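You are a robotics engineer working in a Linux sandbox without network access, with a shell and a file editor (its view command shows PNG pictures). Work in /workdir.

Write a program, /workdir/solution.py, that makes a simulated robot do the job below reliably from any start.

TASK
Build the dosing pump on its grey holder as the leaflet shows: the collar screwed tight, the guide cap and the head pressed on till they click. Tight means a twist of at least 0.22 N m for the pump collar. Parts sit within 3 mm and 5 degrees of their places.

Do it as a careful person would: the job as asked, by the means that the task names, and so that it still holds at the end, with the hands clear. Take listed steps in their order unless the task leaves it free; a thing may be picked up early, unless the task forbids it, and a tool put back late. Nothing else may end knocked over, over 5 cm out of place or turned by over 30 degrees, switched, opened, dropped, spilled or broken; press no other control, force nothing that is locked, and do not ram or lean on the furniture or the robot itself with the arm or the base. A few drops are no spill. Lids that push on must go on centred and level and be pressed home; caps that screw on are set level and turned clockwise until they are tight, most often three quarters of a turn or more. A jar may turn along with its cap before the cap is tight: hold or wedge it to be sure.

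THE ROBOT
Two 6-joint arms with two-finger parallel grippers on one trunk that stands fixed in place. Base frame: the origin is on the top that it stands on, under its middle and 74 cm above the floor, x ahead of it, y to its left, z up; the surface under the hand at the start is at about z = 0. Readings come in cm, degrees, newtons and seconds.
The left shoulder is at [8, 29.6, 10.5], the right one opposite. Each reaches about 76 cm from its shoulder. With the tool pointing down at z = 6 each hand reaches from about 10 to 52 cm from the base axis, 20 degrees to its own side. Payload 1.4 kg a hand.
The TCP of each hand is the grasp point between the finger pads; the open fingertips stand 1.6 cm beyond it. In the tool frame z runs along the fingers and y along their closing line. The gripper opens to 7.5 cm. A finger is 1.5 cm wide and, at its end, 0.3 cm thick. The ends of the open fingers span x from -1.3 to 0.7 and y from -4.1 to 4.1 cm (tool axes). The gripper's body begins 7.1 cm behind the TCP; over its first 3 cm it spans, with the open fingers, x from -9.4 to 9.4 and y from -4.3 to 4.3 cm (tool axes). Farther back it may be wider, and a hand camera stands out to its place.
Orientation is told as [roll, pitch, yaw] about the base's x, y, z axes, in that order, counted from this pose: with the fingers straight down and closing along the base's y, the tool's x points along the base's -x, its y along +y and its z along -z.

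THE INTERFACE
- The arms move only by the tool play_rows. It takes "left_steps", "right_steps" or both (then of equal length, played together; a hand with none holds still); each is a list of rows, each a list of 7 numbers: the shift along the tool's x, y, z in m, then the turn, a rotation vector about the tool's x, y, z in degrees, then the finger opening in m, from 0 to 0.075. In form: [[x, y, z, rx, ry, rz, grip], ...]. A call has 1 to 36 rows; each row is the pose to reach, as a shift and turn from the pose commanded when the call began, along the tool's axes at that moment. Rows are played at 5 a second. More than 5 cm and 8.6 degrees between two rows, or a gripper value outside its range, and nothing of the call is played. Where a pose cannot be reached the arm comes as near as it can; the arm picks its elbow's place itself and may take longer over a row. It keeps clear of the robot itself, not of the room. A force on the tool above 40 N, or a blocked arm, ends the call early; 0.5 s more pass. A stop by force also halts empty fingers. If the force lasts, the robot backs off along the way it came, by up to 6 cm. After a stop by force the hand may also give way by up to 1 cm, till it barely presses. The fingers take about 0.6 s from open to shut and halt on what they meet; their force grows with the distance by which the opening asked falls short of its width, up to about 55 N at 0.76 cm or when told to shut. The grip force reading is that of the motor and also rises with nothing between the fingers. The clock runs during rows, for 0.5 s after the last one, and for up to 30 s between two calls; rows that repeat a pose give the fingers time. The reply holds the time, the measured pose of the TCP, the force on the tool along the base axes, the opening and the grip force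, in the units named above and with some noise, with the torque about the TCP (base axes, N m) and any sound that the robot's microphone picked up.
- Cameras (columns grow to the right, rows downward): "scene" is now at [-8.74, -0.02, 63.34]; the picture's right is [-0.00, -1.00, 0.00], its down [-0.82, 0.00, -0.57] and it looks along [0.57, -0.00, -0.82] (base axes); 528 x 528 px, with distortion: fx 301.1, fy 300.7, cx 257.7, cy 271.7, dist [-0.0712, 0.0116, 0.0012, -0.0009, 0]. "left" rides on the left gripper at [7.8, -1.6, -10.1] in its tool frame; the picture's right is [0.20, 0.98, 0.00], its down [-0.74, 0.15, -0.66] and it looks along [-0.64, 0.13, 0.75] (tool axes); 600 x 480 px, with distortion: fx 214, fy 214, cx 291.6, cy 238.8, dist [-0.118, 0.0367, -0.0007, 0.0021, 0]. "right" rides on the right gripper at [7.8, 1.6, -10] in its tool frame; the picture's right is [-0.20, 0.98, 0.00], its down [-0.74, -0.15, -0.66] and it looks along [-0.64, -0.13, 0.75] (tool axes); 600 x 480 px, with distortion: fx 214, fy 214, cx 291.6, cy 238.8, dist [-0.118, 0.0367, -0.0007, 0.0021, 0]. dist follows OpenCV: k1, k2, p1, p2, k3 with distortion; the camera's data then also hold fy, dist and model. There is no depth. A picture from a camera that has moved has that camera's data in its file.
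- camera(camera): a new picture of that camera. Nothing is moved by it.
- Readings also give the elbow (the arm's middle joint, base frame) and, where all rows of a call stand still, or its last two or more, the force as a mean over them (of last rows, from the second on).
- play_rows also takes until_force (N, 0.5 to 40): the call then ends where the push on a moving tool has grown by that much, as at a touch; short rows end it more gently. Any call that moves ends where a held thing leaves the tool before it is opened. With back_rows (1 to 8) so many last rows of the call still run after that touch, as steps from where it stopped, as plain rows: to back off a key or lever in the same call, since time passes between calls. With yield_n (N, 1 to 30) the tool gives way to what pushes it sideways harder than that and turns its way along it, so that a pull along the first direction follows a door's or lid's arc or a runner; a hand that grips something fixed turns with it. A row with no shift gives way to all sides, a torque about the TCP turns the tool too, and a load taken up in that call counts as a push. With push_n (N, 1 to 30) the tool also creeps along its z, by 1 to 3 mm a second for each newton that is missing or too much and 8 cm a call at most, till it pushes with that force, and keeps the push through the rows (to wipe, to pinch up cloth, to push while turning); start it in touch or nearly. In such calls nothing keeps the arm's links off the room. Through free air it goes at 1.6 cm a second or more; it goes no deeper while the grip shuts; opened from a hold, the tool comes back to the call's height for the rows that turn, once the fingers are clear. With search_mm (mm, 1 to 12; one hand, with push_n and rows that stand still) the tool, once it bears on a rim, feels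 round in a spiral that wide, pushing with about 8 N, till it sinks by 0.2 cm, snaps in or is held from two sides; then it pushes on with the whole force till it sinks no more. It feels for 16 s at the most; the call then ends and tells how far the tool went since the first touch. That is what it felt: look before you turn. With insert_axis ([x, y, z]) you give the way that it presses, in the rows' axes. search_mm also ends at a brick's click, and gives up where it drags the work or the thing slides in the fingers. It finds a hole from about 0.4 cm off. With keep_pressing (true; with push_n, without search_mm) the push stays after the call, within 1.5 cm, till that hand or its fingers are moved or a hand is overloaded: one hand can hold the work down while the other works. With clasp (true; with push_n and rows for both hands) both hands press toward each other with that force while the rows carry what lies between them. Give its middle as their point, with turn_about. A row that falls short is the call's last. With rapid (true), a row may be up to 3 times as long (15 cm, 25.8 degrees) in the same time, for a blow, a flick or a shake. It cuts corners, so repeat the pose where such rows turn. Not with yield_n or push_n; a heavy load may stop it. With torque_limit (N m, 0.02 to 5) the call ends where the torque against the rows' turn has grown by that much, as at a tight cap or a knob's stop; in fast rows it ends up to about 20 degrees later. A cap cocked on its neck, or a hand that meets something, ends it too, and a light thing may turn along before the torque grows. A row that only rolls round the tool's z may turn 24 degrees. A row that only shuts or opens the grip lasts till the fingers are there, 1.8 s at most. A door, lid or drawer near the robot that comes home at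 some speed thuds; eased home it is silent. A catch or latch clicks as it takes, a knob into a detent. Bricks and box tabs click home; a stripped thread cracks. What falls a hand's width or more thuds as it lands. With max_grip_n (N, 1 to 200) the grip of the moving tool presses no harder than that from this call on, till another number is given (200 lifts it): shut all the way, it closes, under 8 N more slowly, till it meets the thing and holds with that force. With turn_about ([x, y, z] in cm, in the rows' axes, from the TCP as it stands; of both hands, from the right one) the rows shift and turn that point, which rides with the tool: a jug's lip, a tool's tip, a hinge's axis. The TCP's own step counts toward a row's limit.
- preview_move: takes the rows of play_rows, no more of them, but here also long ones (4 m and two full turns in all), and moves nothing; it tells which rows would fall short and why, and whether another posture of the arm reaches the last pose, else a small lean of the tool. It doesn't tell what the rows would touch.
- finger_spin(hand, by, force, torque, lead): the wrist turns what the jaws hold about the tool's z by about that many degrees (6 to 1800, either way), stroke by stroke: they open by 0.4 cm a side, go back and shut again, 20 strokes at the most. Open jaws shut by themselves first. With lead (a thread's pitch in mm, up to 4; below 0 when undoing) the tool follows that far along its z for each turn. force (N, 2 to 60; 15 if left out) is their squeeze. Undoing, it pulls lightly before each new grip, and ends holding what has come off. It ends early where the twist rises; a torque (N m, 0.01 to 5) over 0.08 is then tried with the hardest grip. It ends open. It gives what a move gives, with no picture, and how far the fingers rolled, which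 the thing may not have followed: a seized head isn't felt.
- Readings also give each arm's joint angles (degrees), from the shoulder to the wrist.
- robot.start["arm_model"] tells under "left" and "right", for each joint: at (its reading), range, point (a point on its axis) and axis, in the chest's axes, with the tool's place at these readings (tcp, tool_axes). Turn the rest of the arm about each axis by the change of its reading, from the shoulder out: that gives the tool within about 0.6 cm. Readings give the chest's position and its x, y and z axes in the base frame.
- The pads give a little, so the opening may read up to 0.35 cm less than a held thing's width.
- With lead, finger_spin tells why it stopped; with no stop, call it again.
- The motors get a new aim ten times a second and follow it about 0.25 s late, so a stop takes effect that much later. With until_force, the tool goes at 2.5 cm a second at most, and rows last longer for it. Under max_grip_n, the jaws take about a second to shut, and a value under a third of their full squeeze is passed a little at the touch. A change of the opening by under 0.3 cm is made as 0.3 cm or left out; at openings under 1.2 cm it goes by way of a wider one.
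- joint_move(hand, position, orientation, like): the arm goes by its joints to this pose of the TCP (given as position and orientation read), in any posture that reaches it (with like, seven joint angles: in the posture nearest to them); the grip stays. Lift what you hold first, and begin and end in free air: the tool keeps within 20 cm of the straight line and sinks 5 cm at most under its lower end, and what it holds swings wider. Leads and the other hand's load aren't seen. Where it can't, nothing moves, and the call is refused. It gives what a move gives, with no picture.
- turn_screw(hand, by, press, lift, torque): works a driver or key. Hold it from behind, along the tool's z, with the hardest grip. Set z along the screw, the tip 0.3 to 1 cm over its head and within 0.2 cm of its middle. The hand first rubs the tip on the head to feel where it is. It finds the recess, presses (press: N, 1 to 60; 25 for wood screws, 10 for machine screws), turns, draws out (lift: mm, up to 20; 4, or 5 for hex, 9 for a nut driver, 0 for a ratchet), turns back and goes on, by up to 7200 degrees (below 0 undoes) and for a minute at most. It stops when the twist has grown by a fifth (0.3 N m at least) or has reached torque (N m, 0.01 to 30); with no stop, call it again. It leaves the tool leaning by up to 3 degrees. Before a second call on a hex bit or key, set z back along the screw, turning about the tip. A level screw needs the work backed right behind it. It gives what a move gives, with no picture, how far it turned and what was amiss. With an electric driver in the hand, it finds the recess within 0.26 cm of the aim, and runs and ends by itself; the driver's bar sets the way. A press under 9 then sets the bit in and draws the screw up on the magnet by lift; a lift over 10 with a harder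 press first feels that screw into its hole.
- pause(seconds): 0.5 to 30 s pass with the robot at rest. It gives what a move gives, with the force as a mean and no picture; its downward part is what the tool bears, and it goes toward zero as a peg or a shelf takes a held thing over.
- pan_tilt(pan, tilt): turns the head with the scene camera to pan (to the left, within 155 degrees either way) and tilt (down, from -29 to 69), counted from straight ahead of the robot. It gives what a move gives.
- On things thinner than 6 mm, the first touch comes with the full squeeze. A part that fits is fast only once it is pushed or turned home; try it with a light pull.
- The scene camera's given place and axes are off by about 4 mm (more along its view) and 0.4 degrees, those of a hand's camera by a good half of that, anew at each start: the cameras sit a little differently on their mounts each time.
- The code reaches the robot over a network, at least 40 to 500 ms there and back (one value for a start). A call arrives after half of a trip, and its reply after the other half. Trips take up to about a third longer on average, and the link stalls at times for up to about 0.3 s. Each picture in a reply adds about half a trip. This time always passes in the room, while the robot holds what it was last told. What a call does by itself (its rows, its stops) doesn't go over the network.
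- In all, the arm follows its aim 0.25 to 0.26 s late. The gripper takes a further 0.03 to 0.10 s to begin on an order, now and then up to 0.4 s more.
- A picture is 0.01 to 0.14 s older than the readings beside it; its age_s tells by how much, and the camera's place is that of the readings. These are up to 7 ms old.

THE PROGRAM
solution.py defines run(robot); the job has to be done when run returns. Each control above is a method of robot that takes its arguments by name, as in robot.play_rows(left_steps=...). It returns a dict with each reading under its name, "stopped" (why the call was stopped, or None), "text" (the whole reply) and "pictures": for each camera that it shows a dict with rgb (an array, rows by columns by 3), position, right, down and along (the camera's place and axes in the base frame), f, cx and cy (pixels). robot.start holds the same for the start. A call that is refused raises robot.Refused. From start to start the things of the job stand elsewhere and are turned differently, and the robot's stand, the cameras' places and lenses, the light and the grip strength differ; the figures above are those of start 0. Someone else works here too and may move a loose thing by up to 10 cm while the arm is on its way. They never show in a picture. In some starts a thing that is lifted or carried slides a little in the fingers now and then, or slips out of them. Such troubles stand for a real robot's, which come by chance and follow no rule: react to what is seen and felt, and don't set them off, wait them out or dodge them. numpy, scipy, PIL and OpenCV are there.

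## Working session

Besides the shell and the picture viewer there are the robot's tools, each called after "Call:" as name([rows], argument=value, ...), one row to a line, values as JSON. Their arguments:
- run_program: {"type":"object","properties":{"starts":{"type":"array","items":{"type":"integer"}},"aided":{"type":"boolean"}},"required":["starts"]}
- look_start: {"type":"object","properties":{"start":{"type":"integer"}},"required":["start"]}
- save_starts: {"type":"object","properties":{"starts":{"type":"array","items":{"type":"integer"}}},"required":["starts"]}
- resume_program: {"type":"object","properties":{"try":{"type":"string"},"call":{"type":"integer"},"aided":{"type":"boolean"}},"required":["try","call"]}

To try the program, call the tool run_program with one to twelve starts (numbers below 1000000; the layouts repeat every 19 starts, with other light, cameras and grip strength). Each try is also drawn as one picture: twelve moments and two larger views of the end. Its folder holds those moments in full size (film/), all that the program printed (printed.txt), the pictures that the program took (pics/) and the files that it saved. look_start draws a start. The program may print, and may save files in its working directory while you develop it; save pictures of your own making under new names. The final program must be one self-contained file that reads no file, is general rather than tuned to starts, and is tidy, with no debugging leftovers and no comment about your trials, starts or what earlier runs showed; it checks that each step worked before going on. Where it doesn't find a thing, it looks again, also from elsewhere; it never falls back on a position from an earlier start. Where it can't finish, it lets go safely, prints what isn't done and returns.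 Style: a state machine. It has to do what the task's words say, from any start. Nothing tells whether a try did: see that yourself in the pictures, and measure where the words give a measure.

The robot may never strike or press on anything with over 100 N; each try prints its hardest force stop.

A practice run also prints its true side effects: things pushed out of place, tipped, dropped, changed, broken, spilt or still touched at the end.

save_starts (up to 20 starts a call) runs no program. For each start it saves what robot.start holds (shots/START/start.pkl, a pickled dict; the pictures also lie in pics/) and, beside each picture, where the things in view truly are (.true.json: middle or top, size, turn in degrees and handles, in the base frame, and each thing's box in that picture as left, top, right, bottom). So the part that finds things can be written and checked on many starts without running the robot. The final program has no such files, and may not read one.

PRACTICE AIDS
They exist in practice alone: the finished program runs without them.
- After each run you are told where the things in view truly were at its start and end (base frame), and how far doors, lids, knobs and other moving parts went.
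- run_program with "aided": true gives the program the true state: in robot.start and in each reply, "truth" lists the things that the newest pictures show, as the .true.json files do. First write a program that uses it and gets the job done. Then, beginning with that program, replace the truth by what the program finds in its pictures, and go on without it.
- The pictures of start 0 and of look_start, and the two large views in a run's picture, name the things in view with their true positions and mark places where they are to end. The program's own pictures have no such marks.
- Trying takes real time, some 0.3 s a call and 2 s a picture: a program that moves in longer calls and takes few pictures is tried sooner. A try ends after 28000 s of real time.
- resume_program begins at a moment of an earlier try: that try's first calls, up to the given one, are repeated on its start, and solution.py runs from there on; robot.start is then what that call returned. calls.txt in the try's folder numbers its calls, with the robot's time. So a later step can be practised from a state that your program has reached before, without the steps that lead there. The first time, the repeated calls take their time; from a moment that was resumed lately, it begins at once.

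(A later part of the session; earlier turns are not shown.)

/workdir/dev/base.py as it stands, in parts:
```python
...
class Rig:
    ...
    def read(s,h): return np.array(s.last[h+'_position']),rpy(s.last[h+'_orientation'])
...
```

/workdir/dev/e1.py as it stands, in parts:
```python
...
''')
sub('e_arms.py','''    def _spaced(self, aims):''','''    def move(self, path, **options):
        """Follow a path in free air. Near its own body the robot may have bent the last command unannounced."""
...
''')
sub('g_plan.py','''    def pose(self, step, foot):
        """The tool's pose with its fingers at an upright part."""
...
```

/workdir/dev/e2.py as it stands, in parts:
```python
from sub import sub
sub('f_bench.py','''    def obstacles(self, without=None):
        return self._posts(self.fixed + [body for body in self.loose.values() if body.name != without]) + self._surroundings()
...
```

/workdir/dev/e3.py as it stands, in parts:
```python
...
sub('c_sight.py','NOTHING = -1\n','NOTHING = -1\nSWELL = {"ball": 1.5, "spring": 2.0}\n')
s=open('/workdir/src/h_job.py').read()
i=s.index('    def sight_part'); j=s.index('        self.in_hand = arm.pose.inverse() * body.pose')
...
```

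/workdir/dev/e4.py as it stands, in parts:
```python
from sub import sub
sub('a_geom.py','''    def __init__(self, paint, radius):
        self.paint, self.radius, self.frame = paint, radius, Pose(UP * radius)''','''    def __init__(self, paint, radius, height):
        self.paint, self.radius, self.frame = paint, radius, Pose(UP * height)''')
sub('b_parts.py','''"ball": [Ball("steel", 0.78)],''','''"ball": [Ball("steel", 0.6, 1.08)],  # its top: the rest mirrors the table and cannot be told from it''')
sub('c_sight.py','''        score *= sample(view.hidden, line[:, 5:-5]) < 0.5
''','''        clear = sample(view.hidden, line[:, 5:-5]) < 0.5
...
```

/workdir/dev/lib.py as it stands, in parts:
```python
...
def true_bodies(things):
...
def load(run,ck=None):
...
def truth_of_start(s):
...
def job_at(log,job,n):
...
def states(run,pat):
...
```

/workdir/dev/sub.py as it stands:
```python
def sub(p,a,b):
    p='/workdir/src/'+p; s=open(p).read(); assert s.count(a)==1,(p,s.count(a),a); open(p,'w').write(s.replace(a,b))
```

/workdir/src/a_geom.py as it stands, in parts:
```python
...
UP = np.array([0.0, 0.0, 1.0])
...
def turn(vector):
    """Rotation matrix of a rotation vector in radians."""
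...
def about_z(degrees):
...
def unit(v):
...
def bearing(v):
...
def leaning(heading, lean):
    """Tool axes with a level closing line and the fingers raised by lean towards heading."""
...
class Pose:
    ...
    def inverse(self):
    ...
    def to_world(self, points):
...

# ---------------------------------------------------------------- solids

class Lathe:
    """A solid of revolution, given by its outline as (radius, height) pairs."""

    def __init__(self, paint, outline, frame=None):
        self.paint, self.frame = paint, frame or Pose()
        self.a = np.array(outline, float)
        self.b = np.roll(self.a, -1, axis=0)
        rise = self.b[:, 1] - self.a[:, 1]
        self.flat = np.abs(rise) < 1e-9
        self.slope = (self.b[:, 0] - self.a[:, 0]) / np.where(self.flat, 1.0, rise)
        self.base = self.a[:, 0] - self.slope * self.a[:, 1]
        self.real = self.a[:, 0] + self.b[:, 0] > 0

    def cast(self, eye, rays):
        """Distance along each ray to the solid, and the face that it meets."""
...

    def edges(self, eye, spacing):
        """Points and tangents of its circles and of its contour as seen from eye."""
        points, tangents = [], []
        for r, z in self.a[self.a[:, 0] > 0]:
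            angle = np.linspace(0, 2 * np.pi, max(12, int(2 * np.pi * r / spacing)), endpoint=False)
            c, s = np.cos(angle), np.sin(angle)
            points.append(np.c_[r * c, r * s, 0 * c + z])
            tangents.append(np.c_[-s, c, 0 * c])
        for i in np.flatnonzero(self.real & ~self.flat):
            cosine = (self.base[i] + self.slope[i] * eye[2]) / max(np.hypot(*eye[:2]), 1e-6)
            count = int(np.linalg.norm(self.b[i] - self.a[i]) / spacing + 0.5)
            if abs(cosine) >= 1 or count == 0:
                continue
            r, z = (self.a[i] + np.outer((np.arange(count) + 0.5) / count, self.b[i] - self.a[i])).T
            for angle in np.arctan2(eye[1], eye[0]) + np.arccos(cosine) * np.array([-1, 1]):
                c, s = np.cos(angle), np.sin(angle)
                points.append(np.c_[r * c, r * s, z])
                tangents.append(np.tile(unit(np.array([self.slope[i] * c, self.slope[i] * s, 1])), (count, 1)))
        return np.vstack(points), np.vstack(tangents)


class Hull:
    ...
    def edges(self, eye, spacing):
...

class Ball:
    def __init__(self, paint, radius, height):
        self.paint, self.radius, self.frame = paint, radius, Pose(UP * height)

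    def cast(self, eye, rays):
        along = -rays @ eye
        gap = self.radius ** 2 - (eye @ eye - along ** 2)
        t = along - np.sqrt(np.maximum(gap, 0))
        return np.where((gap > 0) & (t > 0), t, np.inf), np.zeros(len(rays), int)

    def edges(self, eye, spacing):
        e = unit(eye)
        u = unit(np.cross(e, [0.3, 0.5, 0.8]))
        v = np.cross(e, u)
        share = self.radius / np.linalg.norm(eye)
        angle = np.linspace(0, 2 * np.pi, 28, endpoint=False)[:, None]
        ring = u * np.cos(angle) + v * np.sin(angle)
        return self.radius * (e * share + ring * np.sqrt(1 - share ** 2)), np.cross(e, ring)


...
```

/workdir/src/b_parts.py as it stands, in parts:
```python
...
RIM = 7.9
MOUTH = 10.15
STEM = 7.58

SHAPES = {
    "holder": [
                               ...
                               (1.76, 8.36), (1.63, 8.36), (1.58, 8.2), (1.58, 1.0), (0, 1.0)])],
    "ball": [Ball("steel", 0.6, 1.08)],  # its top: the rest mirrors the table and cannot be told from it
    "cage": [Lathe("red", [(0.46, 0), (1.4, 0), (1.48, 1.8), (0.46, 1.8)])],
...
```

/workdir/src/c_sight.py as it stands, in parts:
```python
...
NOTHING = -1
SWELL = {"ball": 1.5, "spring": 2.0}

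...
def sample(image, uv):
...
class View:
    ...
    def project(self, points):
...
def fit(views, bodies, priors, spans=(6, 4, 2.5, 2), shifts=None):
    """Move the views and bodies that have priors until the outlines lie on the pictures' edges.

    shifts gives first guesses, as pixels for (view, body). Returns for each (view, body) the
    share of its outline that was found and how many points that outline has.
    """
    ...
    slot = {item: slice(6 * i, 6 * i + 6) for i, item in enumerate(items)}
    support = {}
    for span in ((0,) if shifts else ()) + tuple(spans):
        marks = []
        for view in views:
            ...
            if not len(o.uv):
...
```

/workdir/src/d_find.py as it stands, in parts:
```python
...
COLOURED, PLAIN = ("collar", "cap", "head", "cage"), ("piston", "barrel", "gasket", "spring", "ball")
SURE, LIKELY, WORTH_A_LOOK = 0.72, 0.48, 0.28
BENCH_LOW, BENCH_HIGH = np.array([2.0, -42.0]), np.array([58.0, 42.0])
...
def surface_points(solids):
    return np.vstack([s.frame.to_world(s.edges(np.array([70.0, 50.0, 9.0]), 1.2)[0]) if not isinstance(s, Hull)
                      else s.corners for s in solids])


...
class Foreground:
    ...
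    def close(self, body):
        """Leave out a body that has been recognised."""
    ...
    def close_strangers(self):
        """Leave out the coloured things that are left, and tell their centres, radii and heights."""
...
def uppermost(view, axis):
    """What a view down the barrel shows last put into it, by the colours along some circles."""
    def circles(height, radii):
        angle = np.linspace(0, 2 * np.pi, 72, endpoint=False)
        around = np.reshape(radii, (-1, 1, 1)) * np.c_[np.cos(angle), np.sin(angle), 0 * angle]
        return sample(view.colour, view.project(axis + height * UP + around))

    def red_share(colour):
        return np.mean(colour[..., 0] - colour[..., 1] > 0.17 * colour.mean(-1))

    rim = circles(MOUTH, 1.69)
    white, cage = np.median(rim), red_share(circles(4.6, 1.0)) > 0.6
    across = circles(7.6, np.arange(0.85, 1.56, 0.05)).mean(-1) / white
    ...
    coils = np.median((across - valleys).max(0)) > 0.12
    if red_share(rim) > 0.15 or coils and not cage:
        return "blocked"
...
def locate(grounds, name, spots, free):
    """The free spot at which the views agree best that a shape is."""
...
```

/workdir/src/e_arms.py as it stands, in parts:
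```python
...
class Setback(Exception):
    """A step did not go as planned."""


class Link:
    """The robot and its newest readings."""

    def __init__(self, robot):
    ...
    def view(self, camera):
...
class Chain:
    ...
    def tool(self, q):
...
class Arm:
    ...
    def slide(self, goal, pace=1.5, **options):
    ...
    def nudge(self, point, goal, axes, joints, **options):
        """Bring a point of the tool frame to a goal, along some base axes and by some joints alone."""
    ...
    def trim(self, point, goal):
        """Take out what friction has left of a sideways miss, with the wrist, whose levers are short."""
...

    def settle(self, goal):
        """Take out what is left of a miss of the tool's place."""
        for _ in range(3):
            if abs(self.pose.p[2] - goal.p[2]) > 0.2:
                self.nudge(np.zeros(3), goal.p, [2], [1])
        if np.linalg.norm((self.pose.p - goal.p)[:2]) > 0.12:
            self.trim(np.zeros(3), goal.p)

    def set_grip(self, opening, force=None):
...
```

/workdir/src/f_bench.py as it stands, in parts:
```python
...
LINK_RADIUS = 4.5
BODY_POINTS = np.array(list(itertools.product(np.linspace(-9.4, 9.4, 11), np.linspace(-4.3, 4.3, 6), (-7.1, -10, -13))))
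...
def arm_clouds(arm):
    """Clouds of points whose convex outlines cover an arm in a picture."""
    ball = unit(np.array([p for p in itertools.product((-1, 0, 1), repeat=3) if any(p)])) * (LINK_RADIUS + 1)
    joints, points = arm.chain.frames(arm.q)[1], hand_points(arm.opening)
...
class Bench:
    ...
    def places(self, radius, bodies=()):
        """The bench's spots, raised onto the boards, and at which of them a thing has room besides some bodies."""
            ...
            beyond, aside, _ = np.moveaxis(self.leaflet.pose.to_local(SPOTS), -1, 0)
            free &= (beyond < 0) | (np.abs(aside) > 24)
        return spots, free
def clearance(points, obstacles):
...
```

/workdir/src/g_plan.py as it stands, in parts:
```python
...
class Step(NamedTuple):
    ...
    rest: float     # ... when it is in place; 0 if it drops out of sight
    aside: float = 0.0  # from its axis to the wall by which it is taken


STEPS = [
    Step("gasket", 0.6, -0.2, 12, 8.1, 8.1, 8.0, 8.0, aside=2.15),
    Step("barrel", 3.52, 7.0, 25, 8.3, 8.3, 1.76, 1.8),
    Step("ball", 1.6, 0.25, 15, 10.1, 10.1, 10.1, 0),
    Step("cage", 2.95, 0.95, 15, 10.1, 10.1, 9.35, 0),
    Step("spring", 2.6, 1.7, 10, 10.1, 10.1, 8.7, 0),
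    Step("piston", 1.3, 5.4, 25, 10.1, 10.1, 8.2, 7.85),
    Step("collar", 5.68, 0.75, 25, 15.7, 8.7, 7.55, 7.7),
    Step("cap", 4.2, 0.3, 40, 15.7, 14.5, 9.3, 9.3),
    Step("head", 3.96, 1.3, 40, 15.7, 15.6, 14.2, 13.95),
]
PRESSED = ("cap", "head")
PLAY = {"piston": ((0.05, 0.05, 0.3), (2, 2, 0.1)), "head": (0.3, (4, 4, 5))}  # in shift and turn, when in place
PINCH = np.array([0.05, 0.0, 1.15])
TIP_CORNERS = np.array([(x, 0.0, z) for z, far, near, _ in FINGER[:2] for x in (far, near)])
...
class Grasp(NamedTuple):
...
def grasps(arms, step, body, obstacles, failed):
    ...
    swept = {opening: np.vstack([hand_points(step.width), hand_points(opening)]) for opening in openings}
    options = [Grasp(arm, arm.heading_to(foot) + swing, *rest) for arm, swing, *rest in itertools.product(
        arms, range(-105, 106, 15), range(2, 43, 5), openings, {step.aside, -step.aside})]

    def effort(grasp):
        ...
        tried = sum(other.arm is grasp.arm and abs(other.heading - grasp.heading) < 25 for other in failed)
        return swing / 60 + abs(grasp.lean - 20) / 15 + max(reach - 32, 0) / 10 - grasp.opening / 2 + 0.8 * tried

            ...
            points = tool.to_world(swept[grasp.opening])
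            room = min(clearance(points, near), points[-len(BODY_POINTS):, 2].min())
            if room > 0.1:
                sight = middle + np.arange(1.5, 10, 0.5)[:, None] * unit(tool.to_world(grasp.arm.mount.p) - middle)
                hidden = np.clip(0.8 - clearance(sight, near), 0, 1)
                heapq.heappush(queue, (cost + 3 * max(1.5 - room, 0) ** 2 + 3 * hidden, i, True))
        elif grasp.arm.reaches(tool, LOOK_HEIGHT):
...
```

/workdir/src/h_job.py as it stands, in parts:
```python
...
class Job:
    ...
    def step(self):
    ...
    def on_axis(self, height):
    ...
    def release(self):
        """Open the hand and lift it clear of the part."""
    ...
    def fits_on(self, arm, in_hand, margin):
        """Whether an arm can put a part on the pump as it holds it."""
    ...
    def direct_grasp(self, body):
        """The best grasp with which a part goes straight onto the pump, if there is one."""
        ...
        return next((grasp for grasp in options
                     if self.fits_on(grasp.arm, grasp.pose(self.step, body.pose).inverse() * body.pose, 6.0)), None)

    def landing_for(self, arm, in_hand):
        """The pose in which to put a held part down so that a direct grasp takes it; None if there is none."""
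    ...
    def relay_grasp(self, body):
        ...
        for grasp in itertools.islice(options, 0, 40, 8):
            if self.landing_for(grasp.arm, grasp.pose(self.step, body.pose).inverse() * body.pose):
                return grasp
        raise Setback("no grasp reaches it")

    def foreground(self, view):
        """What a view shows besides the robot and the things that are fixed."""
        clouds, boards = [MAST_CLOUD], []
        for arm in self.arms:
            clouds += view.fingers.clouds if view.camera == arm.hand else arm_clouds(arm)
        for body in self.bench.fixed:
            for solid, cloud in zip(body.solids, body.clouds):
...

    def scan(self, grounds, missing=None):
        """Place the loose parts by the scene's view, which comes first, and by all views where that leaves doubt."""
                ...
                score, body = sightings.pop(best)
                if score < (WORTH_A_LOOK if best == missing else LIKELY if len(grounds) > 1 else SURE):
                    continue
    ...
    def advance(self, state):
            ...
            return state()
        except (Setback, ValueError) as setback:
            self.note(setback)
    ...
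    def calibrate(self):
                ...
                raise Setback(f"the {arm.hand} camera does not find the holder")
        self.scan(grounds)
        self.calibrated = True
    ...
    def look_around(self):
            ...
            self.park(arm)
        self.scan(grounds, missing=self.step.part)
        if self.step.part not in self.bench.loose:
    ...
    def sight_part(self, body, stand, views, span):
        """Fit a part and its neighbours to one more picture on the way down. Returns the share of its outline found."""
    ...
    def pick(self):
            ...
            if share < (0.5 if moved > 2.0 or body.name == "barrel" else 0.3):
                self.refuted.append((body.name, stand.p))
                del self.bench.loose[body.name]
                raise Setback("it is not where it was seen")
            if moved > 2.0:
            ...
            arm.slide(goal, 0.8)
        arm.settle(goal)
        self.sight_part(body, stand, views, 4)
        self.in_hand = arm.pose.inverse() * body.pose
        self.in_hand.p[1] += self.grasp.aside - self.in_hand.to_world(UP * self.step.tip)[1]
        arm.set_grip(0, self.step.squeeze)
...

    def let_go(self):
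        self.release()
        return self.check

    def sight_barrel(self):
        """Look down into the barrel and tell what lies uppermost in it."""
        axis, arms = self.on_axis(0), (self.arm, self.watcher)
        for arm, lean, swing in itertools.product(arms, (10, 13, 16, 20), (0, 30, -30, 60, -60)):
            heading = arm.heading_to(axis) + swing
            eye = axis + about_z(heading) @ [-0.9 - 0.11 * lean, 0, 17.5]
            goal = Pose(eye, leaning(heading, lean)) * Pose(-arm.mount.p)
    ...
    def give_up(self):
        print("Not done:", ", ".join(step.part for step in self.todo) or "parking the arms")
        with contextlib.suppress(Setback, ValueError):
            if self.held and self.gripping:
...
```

```bash
cd /workdir/dev; cp stub.py ../solution.py; cp -r ../src /tmp/src_028; (OMP_NUM_THREADS=1 python ev.py ball > /tmp/ev_before.txt 2>&1); cat > /tmp/x.py <<'EOF'
from sub import sub
# solids carry their own corner clouds
sub('a_geom.py','''        self.real = self.a[:, 0] + self.b[:, 0] > 0
''','''        self.real = self.a[:, 0] + self.b[:, 0] > 0
        self.corners = self.edges(np.array([70.0, 50.0, 9.0]), 1.2)[0]
''')
sub('a_geom.py','''class Ball:
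    def __init__(self, paint, radius, height):
        self.paint, self.radius, self.frame = paint, radius, Pose(UP * height)
''','''class Ball:
    def __init__(self, paint, radius, height):
        self.paint, self.radius, self.frame = paint, radius, Pose(UP * height)
        self.corners = radius * ALL_AROUND
''')
sub('a_geom.py','''    def edges(self, eye, spacing):
        e = unit(eye)
        u = unit(np.cross(e, [0.3, 0.5, 0.8]))
        v = np.cross(e, u)
        share = self.radius / np.linalg.norm(eye)
        angle = np.linspace(0, 2 * np.pi, 28, endpoint=False)[:, None]
''','''    def edges(self, eye, spacing):
        """The upper half of its contour: the lower one mirrors the table and cannot be told from it."""
        e = unit(eye)
        u = unit(np.cross(UP, e))
        v = np.cross(e, u)
        share = self.radius / np.linalg.norm(eye)
        angle = np.radians(np.linspace(8, 172, 14))[:, None]
''')
sub('a_geom.py','''# ---------------------------------------------------------------- solids
''','''# ---------------------------------------------------------------- solids

ALL_AROUND = unit(np.array([p for p in itertools.product((-1, 0, 1), repeat=3) if any(p)]))

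''')
sub('b_parts.py','''[Ball("steel", 0.6, 1.08)],  # its top: the rest mirrors the table and cannot be told from it''','''[Ball("steel", 0.76, BALL_RADIUS)],''')
sub('b_parts.py','STEM = 7.58\n','STEM = 7.58\nBALL_RADIUS = 0.8\n')
sub('c_sight.py','SWELL = {"ball": 1.5, "spring": 2.0}','SWELL = {"spring": 2.0}')
sub('c_sight.py','''    support = {}
''','''    support = dict.fromkeys(itertools.product(views, bodies), (0.0, 0))
''')
sub('d_find.py','''    return np.vstack([s.frame.to_world(s.edges(np.array([70.0, 50.0, 9.0]), 1.2)[0]) if not isinstance(s, Hull)
                      else s.corners for s in solids])''','''    return np.vstack([solid.frame.to_world(solid.corners) for solid in solids])''')
sub('f_bench.py','''    ball = unit(np.array([p for p in itertools.product((-1, 0, 1), repeat=3) if any(p)])) * (LINK_RADIUS + 1)''','''    ball = ALL_AROUND * (LINK_RADIUS + 1)''')
# peek
sub('d_find.py','''    def circles(height, radii):''','''    def circles(height, radii, image=view.colour):''')
sub('d_find.py','''        return sample(view.colour, view.project(axis + height * UP + around))''','''        return sample(image, view.project(axis + height * UP + around))''')
sub('d_find.py','red_share(circles(4.6, 1.0)) > 0.6','red_share(circles(4.6, (0.55, 0.65, 0.75))) > 0.45')
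sub('d_find.py','> 0.17 * colour.mean(-1))','> 0.15 * colour.mean(-1))')
sub('d_find.py','''    if red_share(rim) > 0.15 or coils and not cage:''','''    crossed = np.percentile(circles(MOUTH, (1.69, 1.8, 2.0), view.ripple), 85) > 0.08 * white
    if red_share(rim) > 0.15 or coils and (crossed or not cage):''')
sub('h_job.py','''        axis, arms = self.on_axis(0), (self.arm, self.watcher)
''','''        axis, arms = self.on_axis(0), (self.arm, self.watcher)
        for arm in arms:
            arm.drift = np.zeros(6)
''')
# faint barrel
sub('d_find.py','SURE, LIKELY, WORTH_A_LOOK = 0.72, 0.48, 0.28','SURE, LIKELY, FAINT = 0.72, 0.48, 0.3')
sub('h_job.py','def scan(self, grounds, missing=None):','def scan(self, grounds):')
sub('h_job.py','(WORTH_A_LOOK if best == missing else LIKELY if len(grounds) > 1 else SURE)','(SURE if len(grounds) == 1 else FAINT if best == "barrel" else LIKELY)')
sub('h_job.py','self.scan(grounds, missing=self.step.part)','self.scan(grounds)')
sub('f_bench.py','(np.abs(aside) > 24)','(np.abs(np.abs(aside) - 31) < 7)')
# settling and the gasket
sub('e_arms.py','''    def settle(self, goal):
        """Take out what is left of a miss of the tool's place."""
        for _ in range(3):
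            if abs(self.pose.p[2] - goal.p[2]) > 0.2:
                self.nudge(np.zeros(3), goal.p, [2], [1])
        if np.linalg.norm((self.pose.p - goal.p)[:2]) > 0.12:
            self.trim(np.zeros(3), goal.p)
''','''    def settle(self, goal, tolerance=0.2):
        """Take out what is left of a miss in height."""
        for _ in range(3):
            if abs(self.pose.p[2] - goal.p[2]) > tolerance:
                self.nudge(np.zeros(3), goal.p, [2], [1])
''')
sub('h_job.py','''        arm.settle(goal)
        self.sight_part(body, stand, views, 4)
        self.in_hand = arm.pose.inverse() * body.pose
''','''        arm.settle(goal, 0.2 - min(self.step.tip, 0))
        self.sight_part(body, stand, views, 4)
        self.in_hand = carried(body, arm.pose)
''')
sub('h_job.py','''            arm.settle(goal)
            arm.set_grip(self.step.width + 0.15, 5)''','''            arm.settle(goal)
            arm.trim(np.zeros(3), goal.p)
            arm.set_grip(self.step.width + 0.15, 5)''')
sub('h_job.py','''    def let_go(self):
        self.release()''','''    def let_go(self):
        if self.step.part == "gasket":
            # The rubber may cling to a fingertip. A pinch lower down frees it and lines it up with the holder's wall.
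            self.held = None
            self.arm.set_grip(self.step.width + 1.3)
            self.arm.slide(self.grasp._replace(heading=bearing(-self.arm.pose.R[:, 0])).pose(self.step, Pose(self.on_axis(RIM - 0.6))), 0.5)
            self.arm.set_grip(0, 8)
        self.release()''')
sub('h_job.py','''self.fits_on(grasp.arm, grasp.pose(self.step, body.pose).inverse() * body.pose, 6.0)''','''self.fits_on(grasp.arm, carried(body, grasp.pose(self.step, body.pose)), 6.0)''')
sub('h_job.py','''self.landing_for(grasp.arm, grasp.pose(self.step, body.pose).inverse() * body.pose)''','''self.landing_for(grasp.arm, carried(body, grasp.pose(self.step, body.pose)))''')
sub('h_job.py','except (Setback, ValueError) as setback','except TROUBLE as setback')
s=open('/workdir/src/h_job.py').read().replace('suppress(Setback, ValueError)','suppress(*TROUBLE)'); open('/workdir/src/h_job.py','w').write(s)
sub('e_arms.py','''    """A step did not go as planned."""

''','''    """A step did not go as planned."""


TROUBLE = (Setback, ArithmeticError, LookupError, ValueError)

''')
sub('g_plan.py','''    aside: float

    def pose(self, step, part):
        """The tool's pose with its fingers at a part. Heading and lean count as if that stood upright."""
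        axes = leaning(self.heading, self.lean)
        overhang = -((TIP_CORNERS - PINCH) @ axes[2]).min()
        return Pose(part.p, part.tipping) * Pose(UP * (step.tip + overhang) - axes @ (PINCH + [0, self.aside, 0]), axes)
''','''    aside: float
    roll: float = 0.0

    def pose(self, step, part):
        """The tool's pose with its fingers at a part. The angles count as if that stood upright."""
        axes = turn(about_z(self.heading)[:, 0] * np.radians(self.roll)) @ leaning(self.heading, self.lean)
        overhang = -((TIP_CORNERS - PINCH) @ axes[2]).min() + 0.01 * abs(self.roll)
        return Pose(part.p, part.tipping) * Pose(UP * (step.tip + overhang) - axes @ (PINCH + [0, self.aside, 0]), axes)


def carried(body, tool):
    """Where a body is in the tool frame. Any side of the ball may count as its foot."""
    in_hand = tool.inverse() * body.pose
    if body.name == "ball":
        return Pose(in_hand.to_world(UP * BALL_RADIUS), leaning(0, 20).T) * Pose(-UP * BALL_RADIUS)
    return in_hand
''')
sub('g_plan.py','''        arms, range(-105, 106, 15), range(2, 43, 5), openings, {step.aside, -step.aside})]''','''        arms, range(-105, 106, 15), range(2, 43, 5), openings, {step.aside, -step.aside}, rolls)]''')
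sub('g_plan.py','''    options = [Grasp(arm, arm''','''    rolls = (0, -10, 10, -16, 16) if step.part == "ball" else (0,)
    options = [Grasp(arm, arm''')
sub('g_plan.py','''        return swing / 60 + abs(grasp.lean - 20) / 15 + max(reach - 32, 0) / 10 - grasp.opening / 2 + 0.8 * tried''',
'''        slant = (abs(grasp.lean - 20) + 3 * max(grasp.lean - 32, 0) + abs(grasp.roll)) / 15
        return swing / 60 + slant + max(reach - 32, 0) / 10 - grasp.opening / 2 + 0.8 * tried''')
sub('g_plan.py','''            room = min(clearance(points, near), points[-len(BODY_POINTS):, 2].min())
            if room > 0.1:''','''            room = min(clearance(points, near), points[-len(BODY_POINTS):, 2].min())
            if step.aside and room <= 0.1:  # the tips may come to rest on what the part lies on
                points[:, 2] = np.maximum(points[:, 2], foot[2] + 0.2)
                room = 0.11 if clearance(points, near) > 0.1 else room
            if room > 0.1 and (points[:, 2].min() > 0 or not grasp.roll):''')
EOF
PYTHONPATH=. python /tmp/x.py; cat ev.py; (OMP_NUM_THREADS=1 python ev.py ball > /tmp/ev_after.txt 2>&1); cut -c1-400 /tmp/ev_before.txt /tmp/ev_after.txt
```

```text
"""replay picks and held measurements against truth"""
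import lib
from lib import *
import re,collections
H={'gasket':.4,'barrel':8.4,'ball':1.56,'cage':1.8,'spring':3.0,'piston':7.6,'collar':2.1,'cap':2.0}
RN={v:k for k,v in TN.items()}
def evaluate(run,parts):
    S=states(run,r'\w+'); rows=[]
    if not any(s=='pick_'+p for n,s in S for p in parts): return rows
    log=load(run+'/',0)[0]
    for i,(n,s) in enumerate(S):
        part=s.split('_')[-1]
        if not s.startswith('pick') or part not in parts or i+2>=len(S) or not S[i+2][1].startswith('align'): continue
        job=replay(run,n,log); R=job.link.robot; arm=job.arm; body=job.bench.loose[part]; stand=body.pose
        for b in job.bench.loose.values(): b.solids=SHAPES[b.name]
        hp=job.bench.holder.pose.p; off=np.r_[hp[:2]-[33 if hp[0]>30.5 else 28,0 if hp[1]>-2.5 else -5],0]
        cams=[m for m in range(n+1,S[i+1][0]+1) if m in log and log[m][0]=='camera']; views=[]; sh=[]; track=[]
        for m,span in zip(cams,(24,8,6,4)):
            if NEW: sh.append(job.sight_part(body,stand,views,span))
            else:
                seen=body.pose; sh.append(job.sight_part(body,stand,span))
                if span==4 and sh[-1]<.3: body.pose=seen
            track.append(body.pose)
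        job.in_hand=arm.pose.inverse()*body.pose; job.in_hand.p[1]+=job.grasp.aside-job.in_hand.to_world(UP*job.step.tip)[1]
        first=job.in_hand.to_world(UP*H[part]/2); firsts=[(arm.pose.inverse()*p).to_world(UP*H[part]/2)-first for p in track]
        job.held=job.bench.loose.pop(part); arm.grip=0
        for a in job.arms: a.drift=np.zeros(6)
        end=next(m for m,x in S[i+1:] if x.split('_')[0] not in('carry','align','insert')); errs=[]; m=S[i+2][0]
        while m<end-1:
            m+=1
            if m in log and m+1 in log and log[m][0]==log[m+1][0]=='camera' and log[m][1]['camera']==arm.hand and log[m-1][0]!='camera':
                while R.n<m-1:
                    R.n+=1
                    if R.n in log and 'left_position' in log[R.n][2]: job.link.reading=log[R.n][2]
                try: shares=job.measure_held(settled=bool(errs))
                except Setback: break
                t=[t for k in(m,m+1) for t in log[k][2]['truth'] if t['name']==RN[part]]
                if t:
                    true=np.array(t[0]['centre'])+off
                    if not errs: e0=first-arm.pose.to_local(true)
                    errs.append(job.held.pose.to_world(UP*H[part]/2)-true)
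        if not errs: continue
        E=np.array(errs); xy=np.linalg.norm(E[:,:2],axis=1)
        rows.append((part,np.linalg.norm(e0),xy.mean(),xy.max(),np.abs(E[:,2]).max()))
        if VERB or np.linalg.norm(e0)>.45 or xy.max()>.4 or np.abs(E[:,2]).max()>.45: print(run[1:3]+run[9:],part,'pick',e0.round(1),min(sh).round(2),'xy',xy.round(1),'z',E[:,2].round(1),flush=True)
    return rows
NEW='views' in Job.sight_part.__code__.co_varnames[:Job.sight_part.__code__.co_argcount]; VERB=False
RUNS=[r.split('/')[-1] for r in sorted(glob.glob('/workdir/runs/02[5-9]*')+glob.glob('/workdir/runs/03*'))]
def main(parts,runs=RUNS):
    import multiprocessing as mp
    with mp.Pool(2) as p: rows=sum(p.starmap(evaluate,[(r,parts) for r in runs]),[])
    for part in parts:
        A=np.array([r[1:] for r in rows if r[0]==part])
        if len(A): print(f'{part:7} n{len(A)} pick {A[:,0].mean():.2f}/{A[:,0].max():.2f} xy {A[:,1].mean():.2f}/{A[:,2].max():.2f} z {A[:,3].mean():.2f}/{A[:,3].max():.2f}')
if __name__=='__main__': main(sys.argv[1:] or list(H))
2621 ball pick [0.4 0.  0.2] 0.56 xy [0.4 0.4 0.4 0.3 0.3 0.4 0.3] z [-0.2 -0.2 -0.3 -0.2 -0.2 -0.3 -0.2]
2628 ball pick [0.4 0.1 0. ] 0.56 xy [0.4 0.4 0.4 0.4 0.4] z [-0.2 -0.2 -0.1 -0.1 -0.2]
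multiprocessing.pool.RemoteTraceback: 
"""
Traceback (most recent call last):
  File "/workdir/dev/ev.py", line 37, in evaluate
    t=[t for k in(m,m+1) for t in log[k][2]['truth'] if t['name']==RN[part]]
                                  ~~~~~~~~~^^^^^^^^^
KeyError: 'truth'
"""

The above exception was the direct cause of the following exception:

Traceback (most recent call last):
  File "/workdir/dev/ev.py", line 55, in <module>
    if __name__=='__main__': main(sys.argv[1:] or list(H))
                             ~~~~^^^^^^^^^^^^^^^^^^^^^^^^^
  File "/workdir/dev/ev.py", line 51, in main
    with mp.Pool(2) as p: rows=sum(p.starmap(evaluate,[(r,parts) for r in runs]),[])
                                   ~~~~~~~~~^^^^^^^^^^^^^^^^^^^^^^^^^^^^^^^^^^^^
KeyError: 'truth'
2621 ball pick [0.4 0.  0.2] 0.53 xy [0.4 0.4 0.4 0.3 0.3 0.4 0.3] z [-0.2 -0.2 -0.2 -0.2 -0.2 -0.2 -0.2]
multiprocessing.pool.RemoteTraceback: 
"""
Traceback (most recent call last):
  File "/workdir/dev/ev.py", line 37, in evaluate
    t=[t for k in(m,m+1) for t in log[k][2]['truth'] if t['name']==RN[part]]
                                  ~~~~~~~~~^^^^^^^^^
KeyError: 'truth'
"""

The above exception was the direct cause of the following exception:

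Traceback (most recent call last):
  File "/workdir/dev/ev.py", line 55, in <module>
    if __name__=='__main__': main(sys.argv[1:] or list(H))
                             ~~~~^^^^^^^^^^^^^^^^^^^^^^^^^
  File "/workdir/dev/ev.py", line 51, in main
    with mp.Pool(2) as p: rows=sum(p.starmap(evaluate,[(r,parts) for r in runs]),[])
                                   ~~~~~~~~~^^^^^^^^^^^^^^^^^^^^^^^^^^^^^^^^^^^^
KeyError: 'truth'
```

```bash
cd /workdir/dev; cat >> lib.py <<'EOF'
_upgrade=upgrade
def upgrade(job):
    b=job.bench
    for body in b.fixed+list(b.loose.values())+([job.held] if job.held else []): body.solids=SHAPES[body.name]
    if job.grasp is not None and len(job.grasp)<len(Grasp._fields): job.grasp=Grasp(*job.grasp)
    return _upgrade(job)
def ck(run,n): return upgrade(pickle.load(open(f'/workdir/runs/{run}/ck/{n}.pkl','rb'))[0])
def true_at(job,run,name):
    h=job.bench.holder.pose.p; return true_bodies(truth_of_start(int(run[9:])).values())[name].pose.p+h-np.array([28 if h[0]<30.5 else 33,-5 if h[1]<-2.5 else 0,0])
EOF
cat > t37.py <<'EOF'
from lib import *
part=sys.argv[1]; C=[]
for d in sorted(glob.glob('/workdir/runs/02[678]*')):
    run=d.split('/')[-1]; S=states(run,'find_'+part)[:1]
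    if not S: continue
    log=load(run+'/',0)[0]; n=S[0][0]; job=ck(run,n); m=next(m for m in range(n+1,n+9) if log[m][0]=='camera'); v=job_at(log,job,m); g=job.foreground(v)
    others=[b for b in job.bench.loose.values() if b.name!=part]
    for b in others: g.close(b)
    g.close_strangers(); C.append((run,g,job.bench.places(.8,others),true_at(job,run,part)))
def ev(label):
    o=[]
    for run,g,(spots,free),t in C:
        d=np.linalg.norm(spots[...,:2]-t[:2],axis=-1); a=locate([g],part,spots,free&(d<2.5)); b=locate([g],part,spots,free&(d>=2.5))
        o.append((a.score,b.score,*((a.body.pose.p-t)[:2] if a.body else (0,0))))
    o=np.array(o); print(label,'\n true',o[:,0],'\n false',o[:,1],'\n err',o[:,2:].mean(0),o[:,2:].std(0))
ev('new')
if part=='ball':
    SHAPES['ball'][:]=[Ball('steel',.6,1.08)]; ev('old')
EOF
OMP_NUM_THREADS=1 python t37.py ball
```

```text
new 
 true [0.   0.89 0.85 0.86 0.87 0.87 0.88 0.85 0.79 0.81 0.85 0.86 0.81 0.82 0.84 0.78] 
 false [0.48 0.56 0.58 0.51 0.51 0.69 0.59 0.51 0.52 0.55 0.68 0.57 0.57 0.56 0.54 0.49] 
 err [0.   0.06] [0.22 0.19]
old 
 true [0.   0.84 0.82 0.81 0.82 0.83 0.84 0.81 0.75 0.77 0.82 0.82 0.73 0.77 0.82 0.77] 
 false [0.45 0.52 0.57 0.52 0.53 0.67 0.55 0.52 0.5  0.53 0.63 0.55 0.55 0.54 0.55 0.5 ] 
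 err [-0.23 -0.09] [0.18 0.54]
```

```bash
cd /workdir/dev; python - <<'EOF'
from lib import *
import time
for run,part in (('028_start22','ball'),('028_start29','ball'),('028_start31','ball'),('028_start41','gasket'),('028_start45','gasket'),('028_start22','barrel')):
    for n,s in states(run,'approach_'+part)[:2]:
        job=ck(run,n); t=time.time(); b=job.bench.loose[part]
        g=job.direct_grasp(b); print(run,part,b.pose.p,g and (g.arm.hand,np.array(g[1:])),f'{time.time()-t:.1f}s')
job=ck('028_start41',states('028_start41','approach_gasket')[-1][0]); b=job.bench.loose['gasket']; g=job.direct_grasp(b); print(b.pose.p,g and np.array(g[1:]))
EOF
```

```text
028_start22 ball [33.2 24.   0. ] ('left', array([-12.44,  22.  ,   3.  ,   0.  ,  16.  ])) 0.3s
028_start22 ball [32.7  23.94 -0.  ] ('left', array([-27.78,  17.  ,   3.  ,   0.  ,  10.  ])) 0.4s
028_start29 ball [46.8 28.   0. ] ('left', array([27.18, 22.  ,  3.8 ,  0.  ,  0.  ])) 0.1s
028_start31 ball [35.6 18.8  0. ] ('left', array([-65.75,  22.  ,   3.8 ,   0.  ,   0.  ])) 0.2s
028_start41 gasket [33.2   6.8   1.66] ('left', array([-85.47,  22.  ,   1.4 ,  -2.15,   0.  ])) 6.0s
028_start41 gasket [37.2  10.8   0.62] ('left', array([-31.62,  22.  ,   1.4 ,  -2.15,   0.  ])) 0.2s
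028_start45 gasket [33.2   7.2   1.66] ('left', array([-84.97,  22.  ,   1.4 ,  -2.15,   0.  ])) 5.9s
028_start45 gasket [57.2 41.6  0. ] ('left', array([12.77, 22.  ,  2.8 ,  2.15,  0.  ])) 0.0s
028_start22 barrel [18.8 27.6  0. ] ('right', array([77.47, 42.  ,  5.72,  0.  ,  0.  ])) 4.7s
[34.4 38.   0. ] None
```

```bash
cd /workdir/dev; cat > /tmp/x.py <<'EOF'
from sub import sub
sub('h_job.py','''                return grasp
        raise Setback("no grasp reaches it")
''','''                return grasp
        raise self.refute(body.name, body.pose, "no grasp reaches it")

    def refute(self, name, pose, reason):
        """Forget a sighting, and keep the next searches off its place."""
        self.refuted.append((name, pose.p))
        del self.bench.loose[name]
        return Setback(reason)
''')
sub('h_job.py','''                self.refuted.append((body.name, stand.p))
                del self.bench.loose[body.name]
                raise Setback("it is not where it was seen")''','''                raise self.refute(body.name, stand, "it is not where it was seen")''')
EOF
PYTHONPATH=. python /tmp/x.py; python -c "import lib"; cat ../solution.py
```

```text
import sys
sys.path.insert(0,'/workdir/dev')
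from harness import *
def run(robot):
    verbose(); drive(robot,quiet=True)
```

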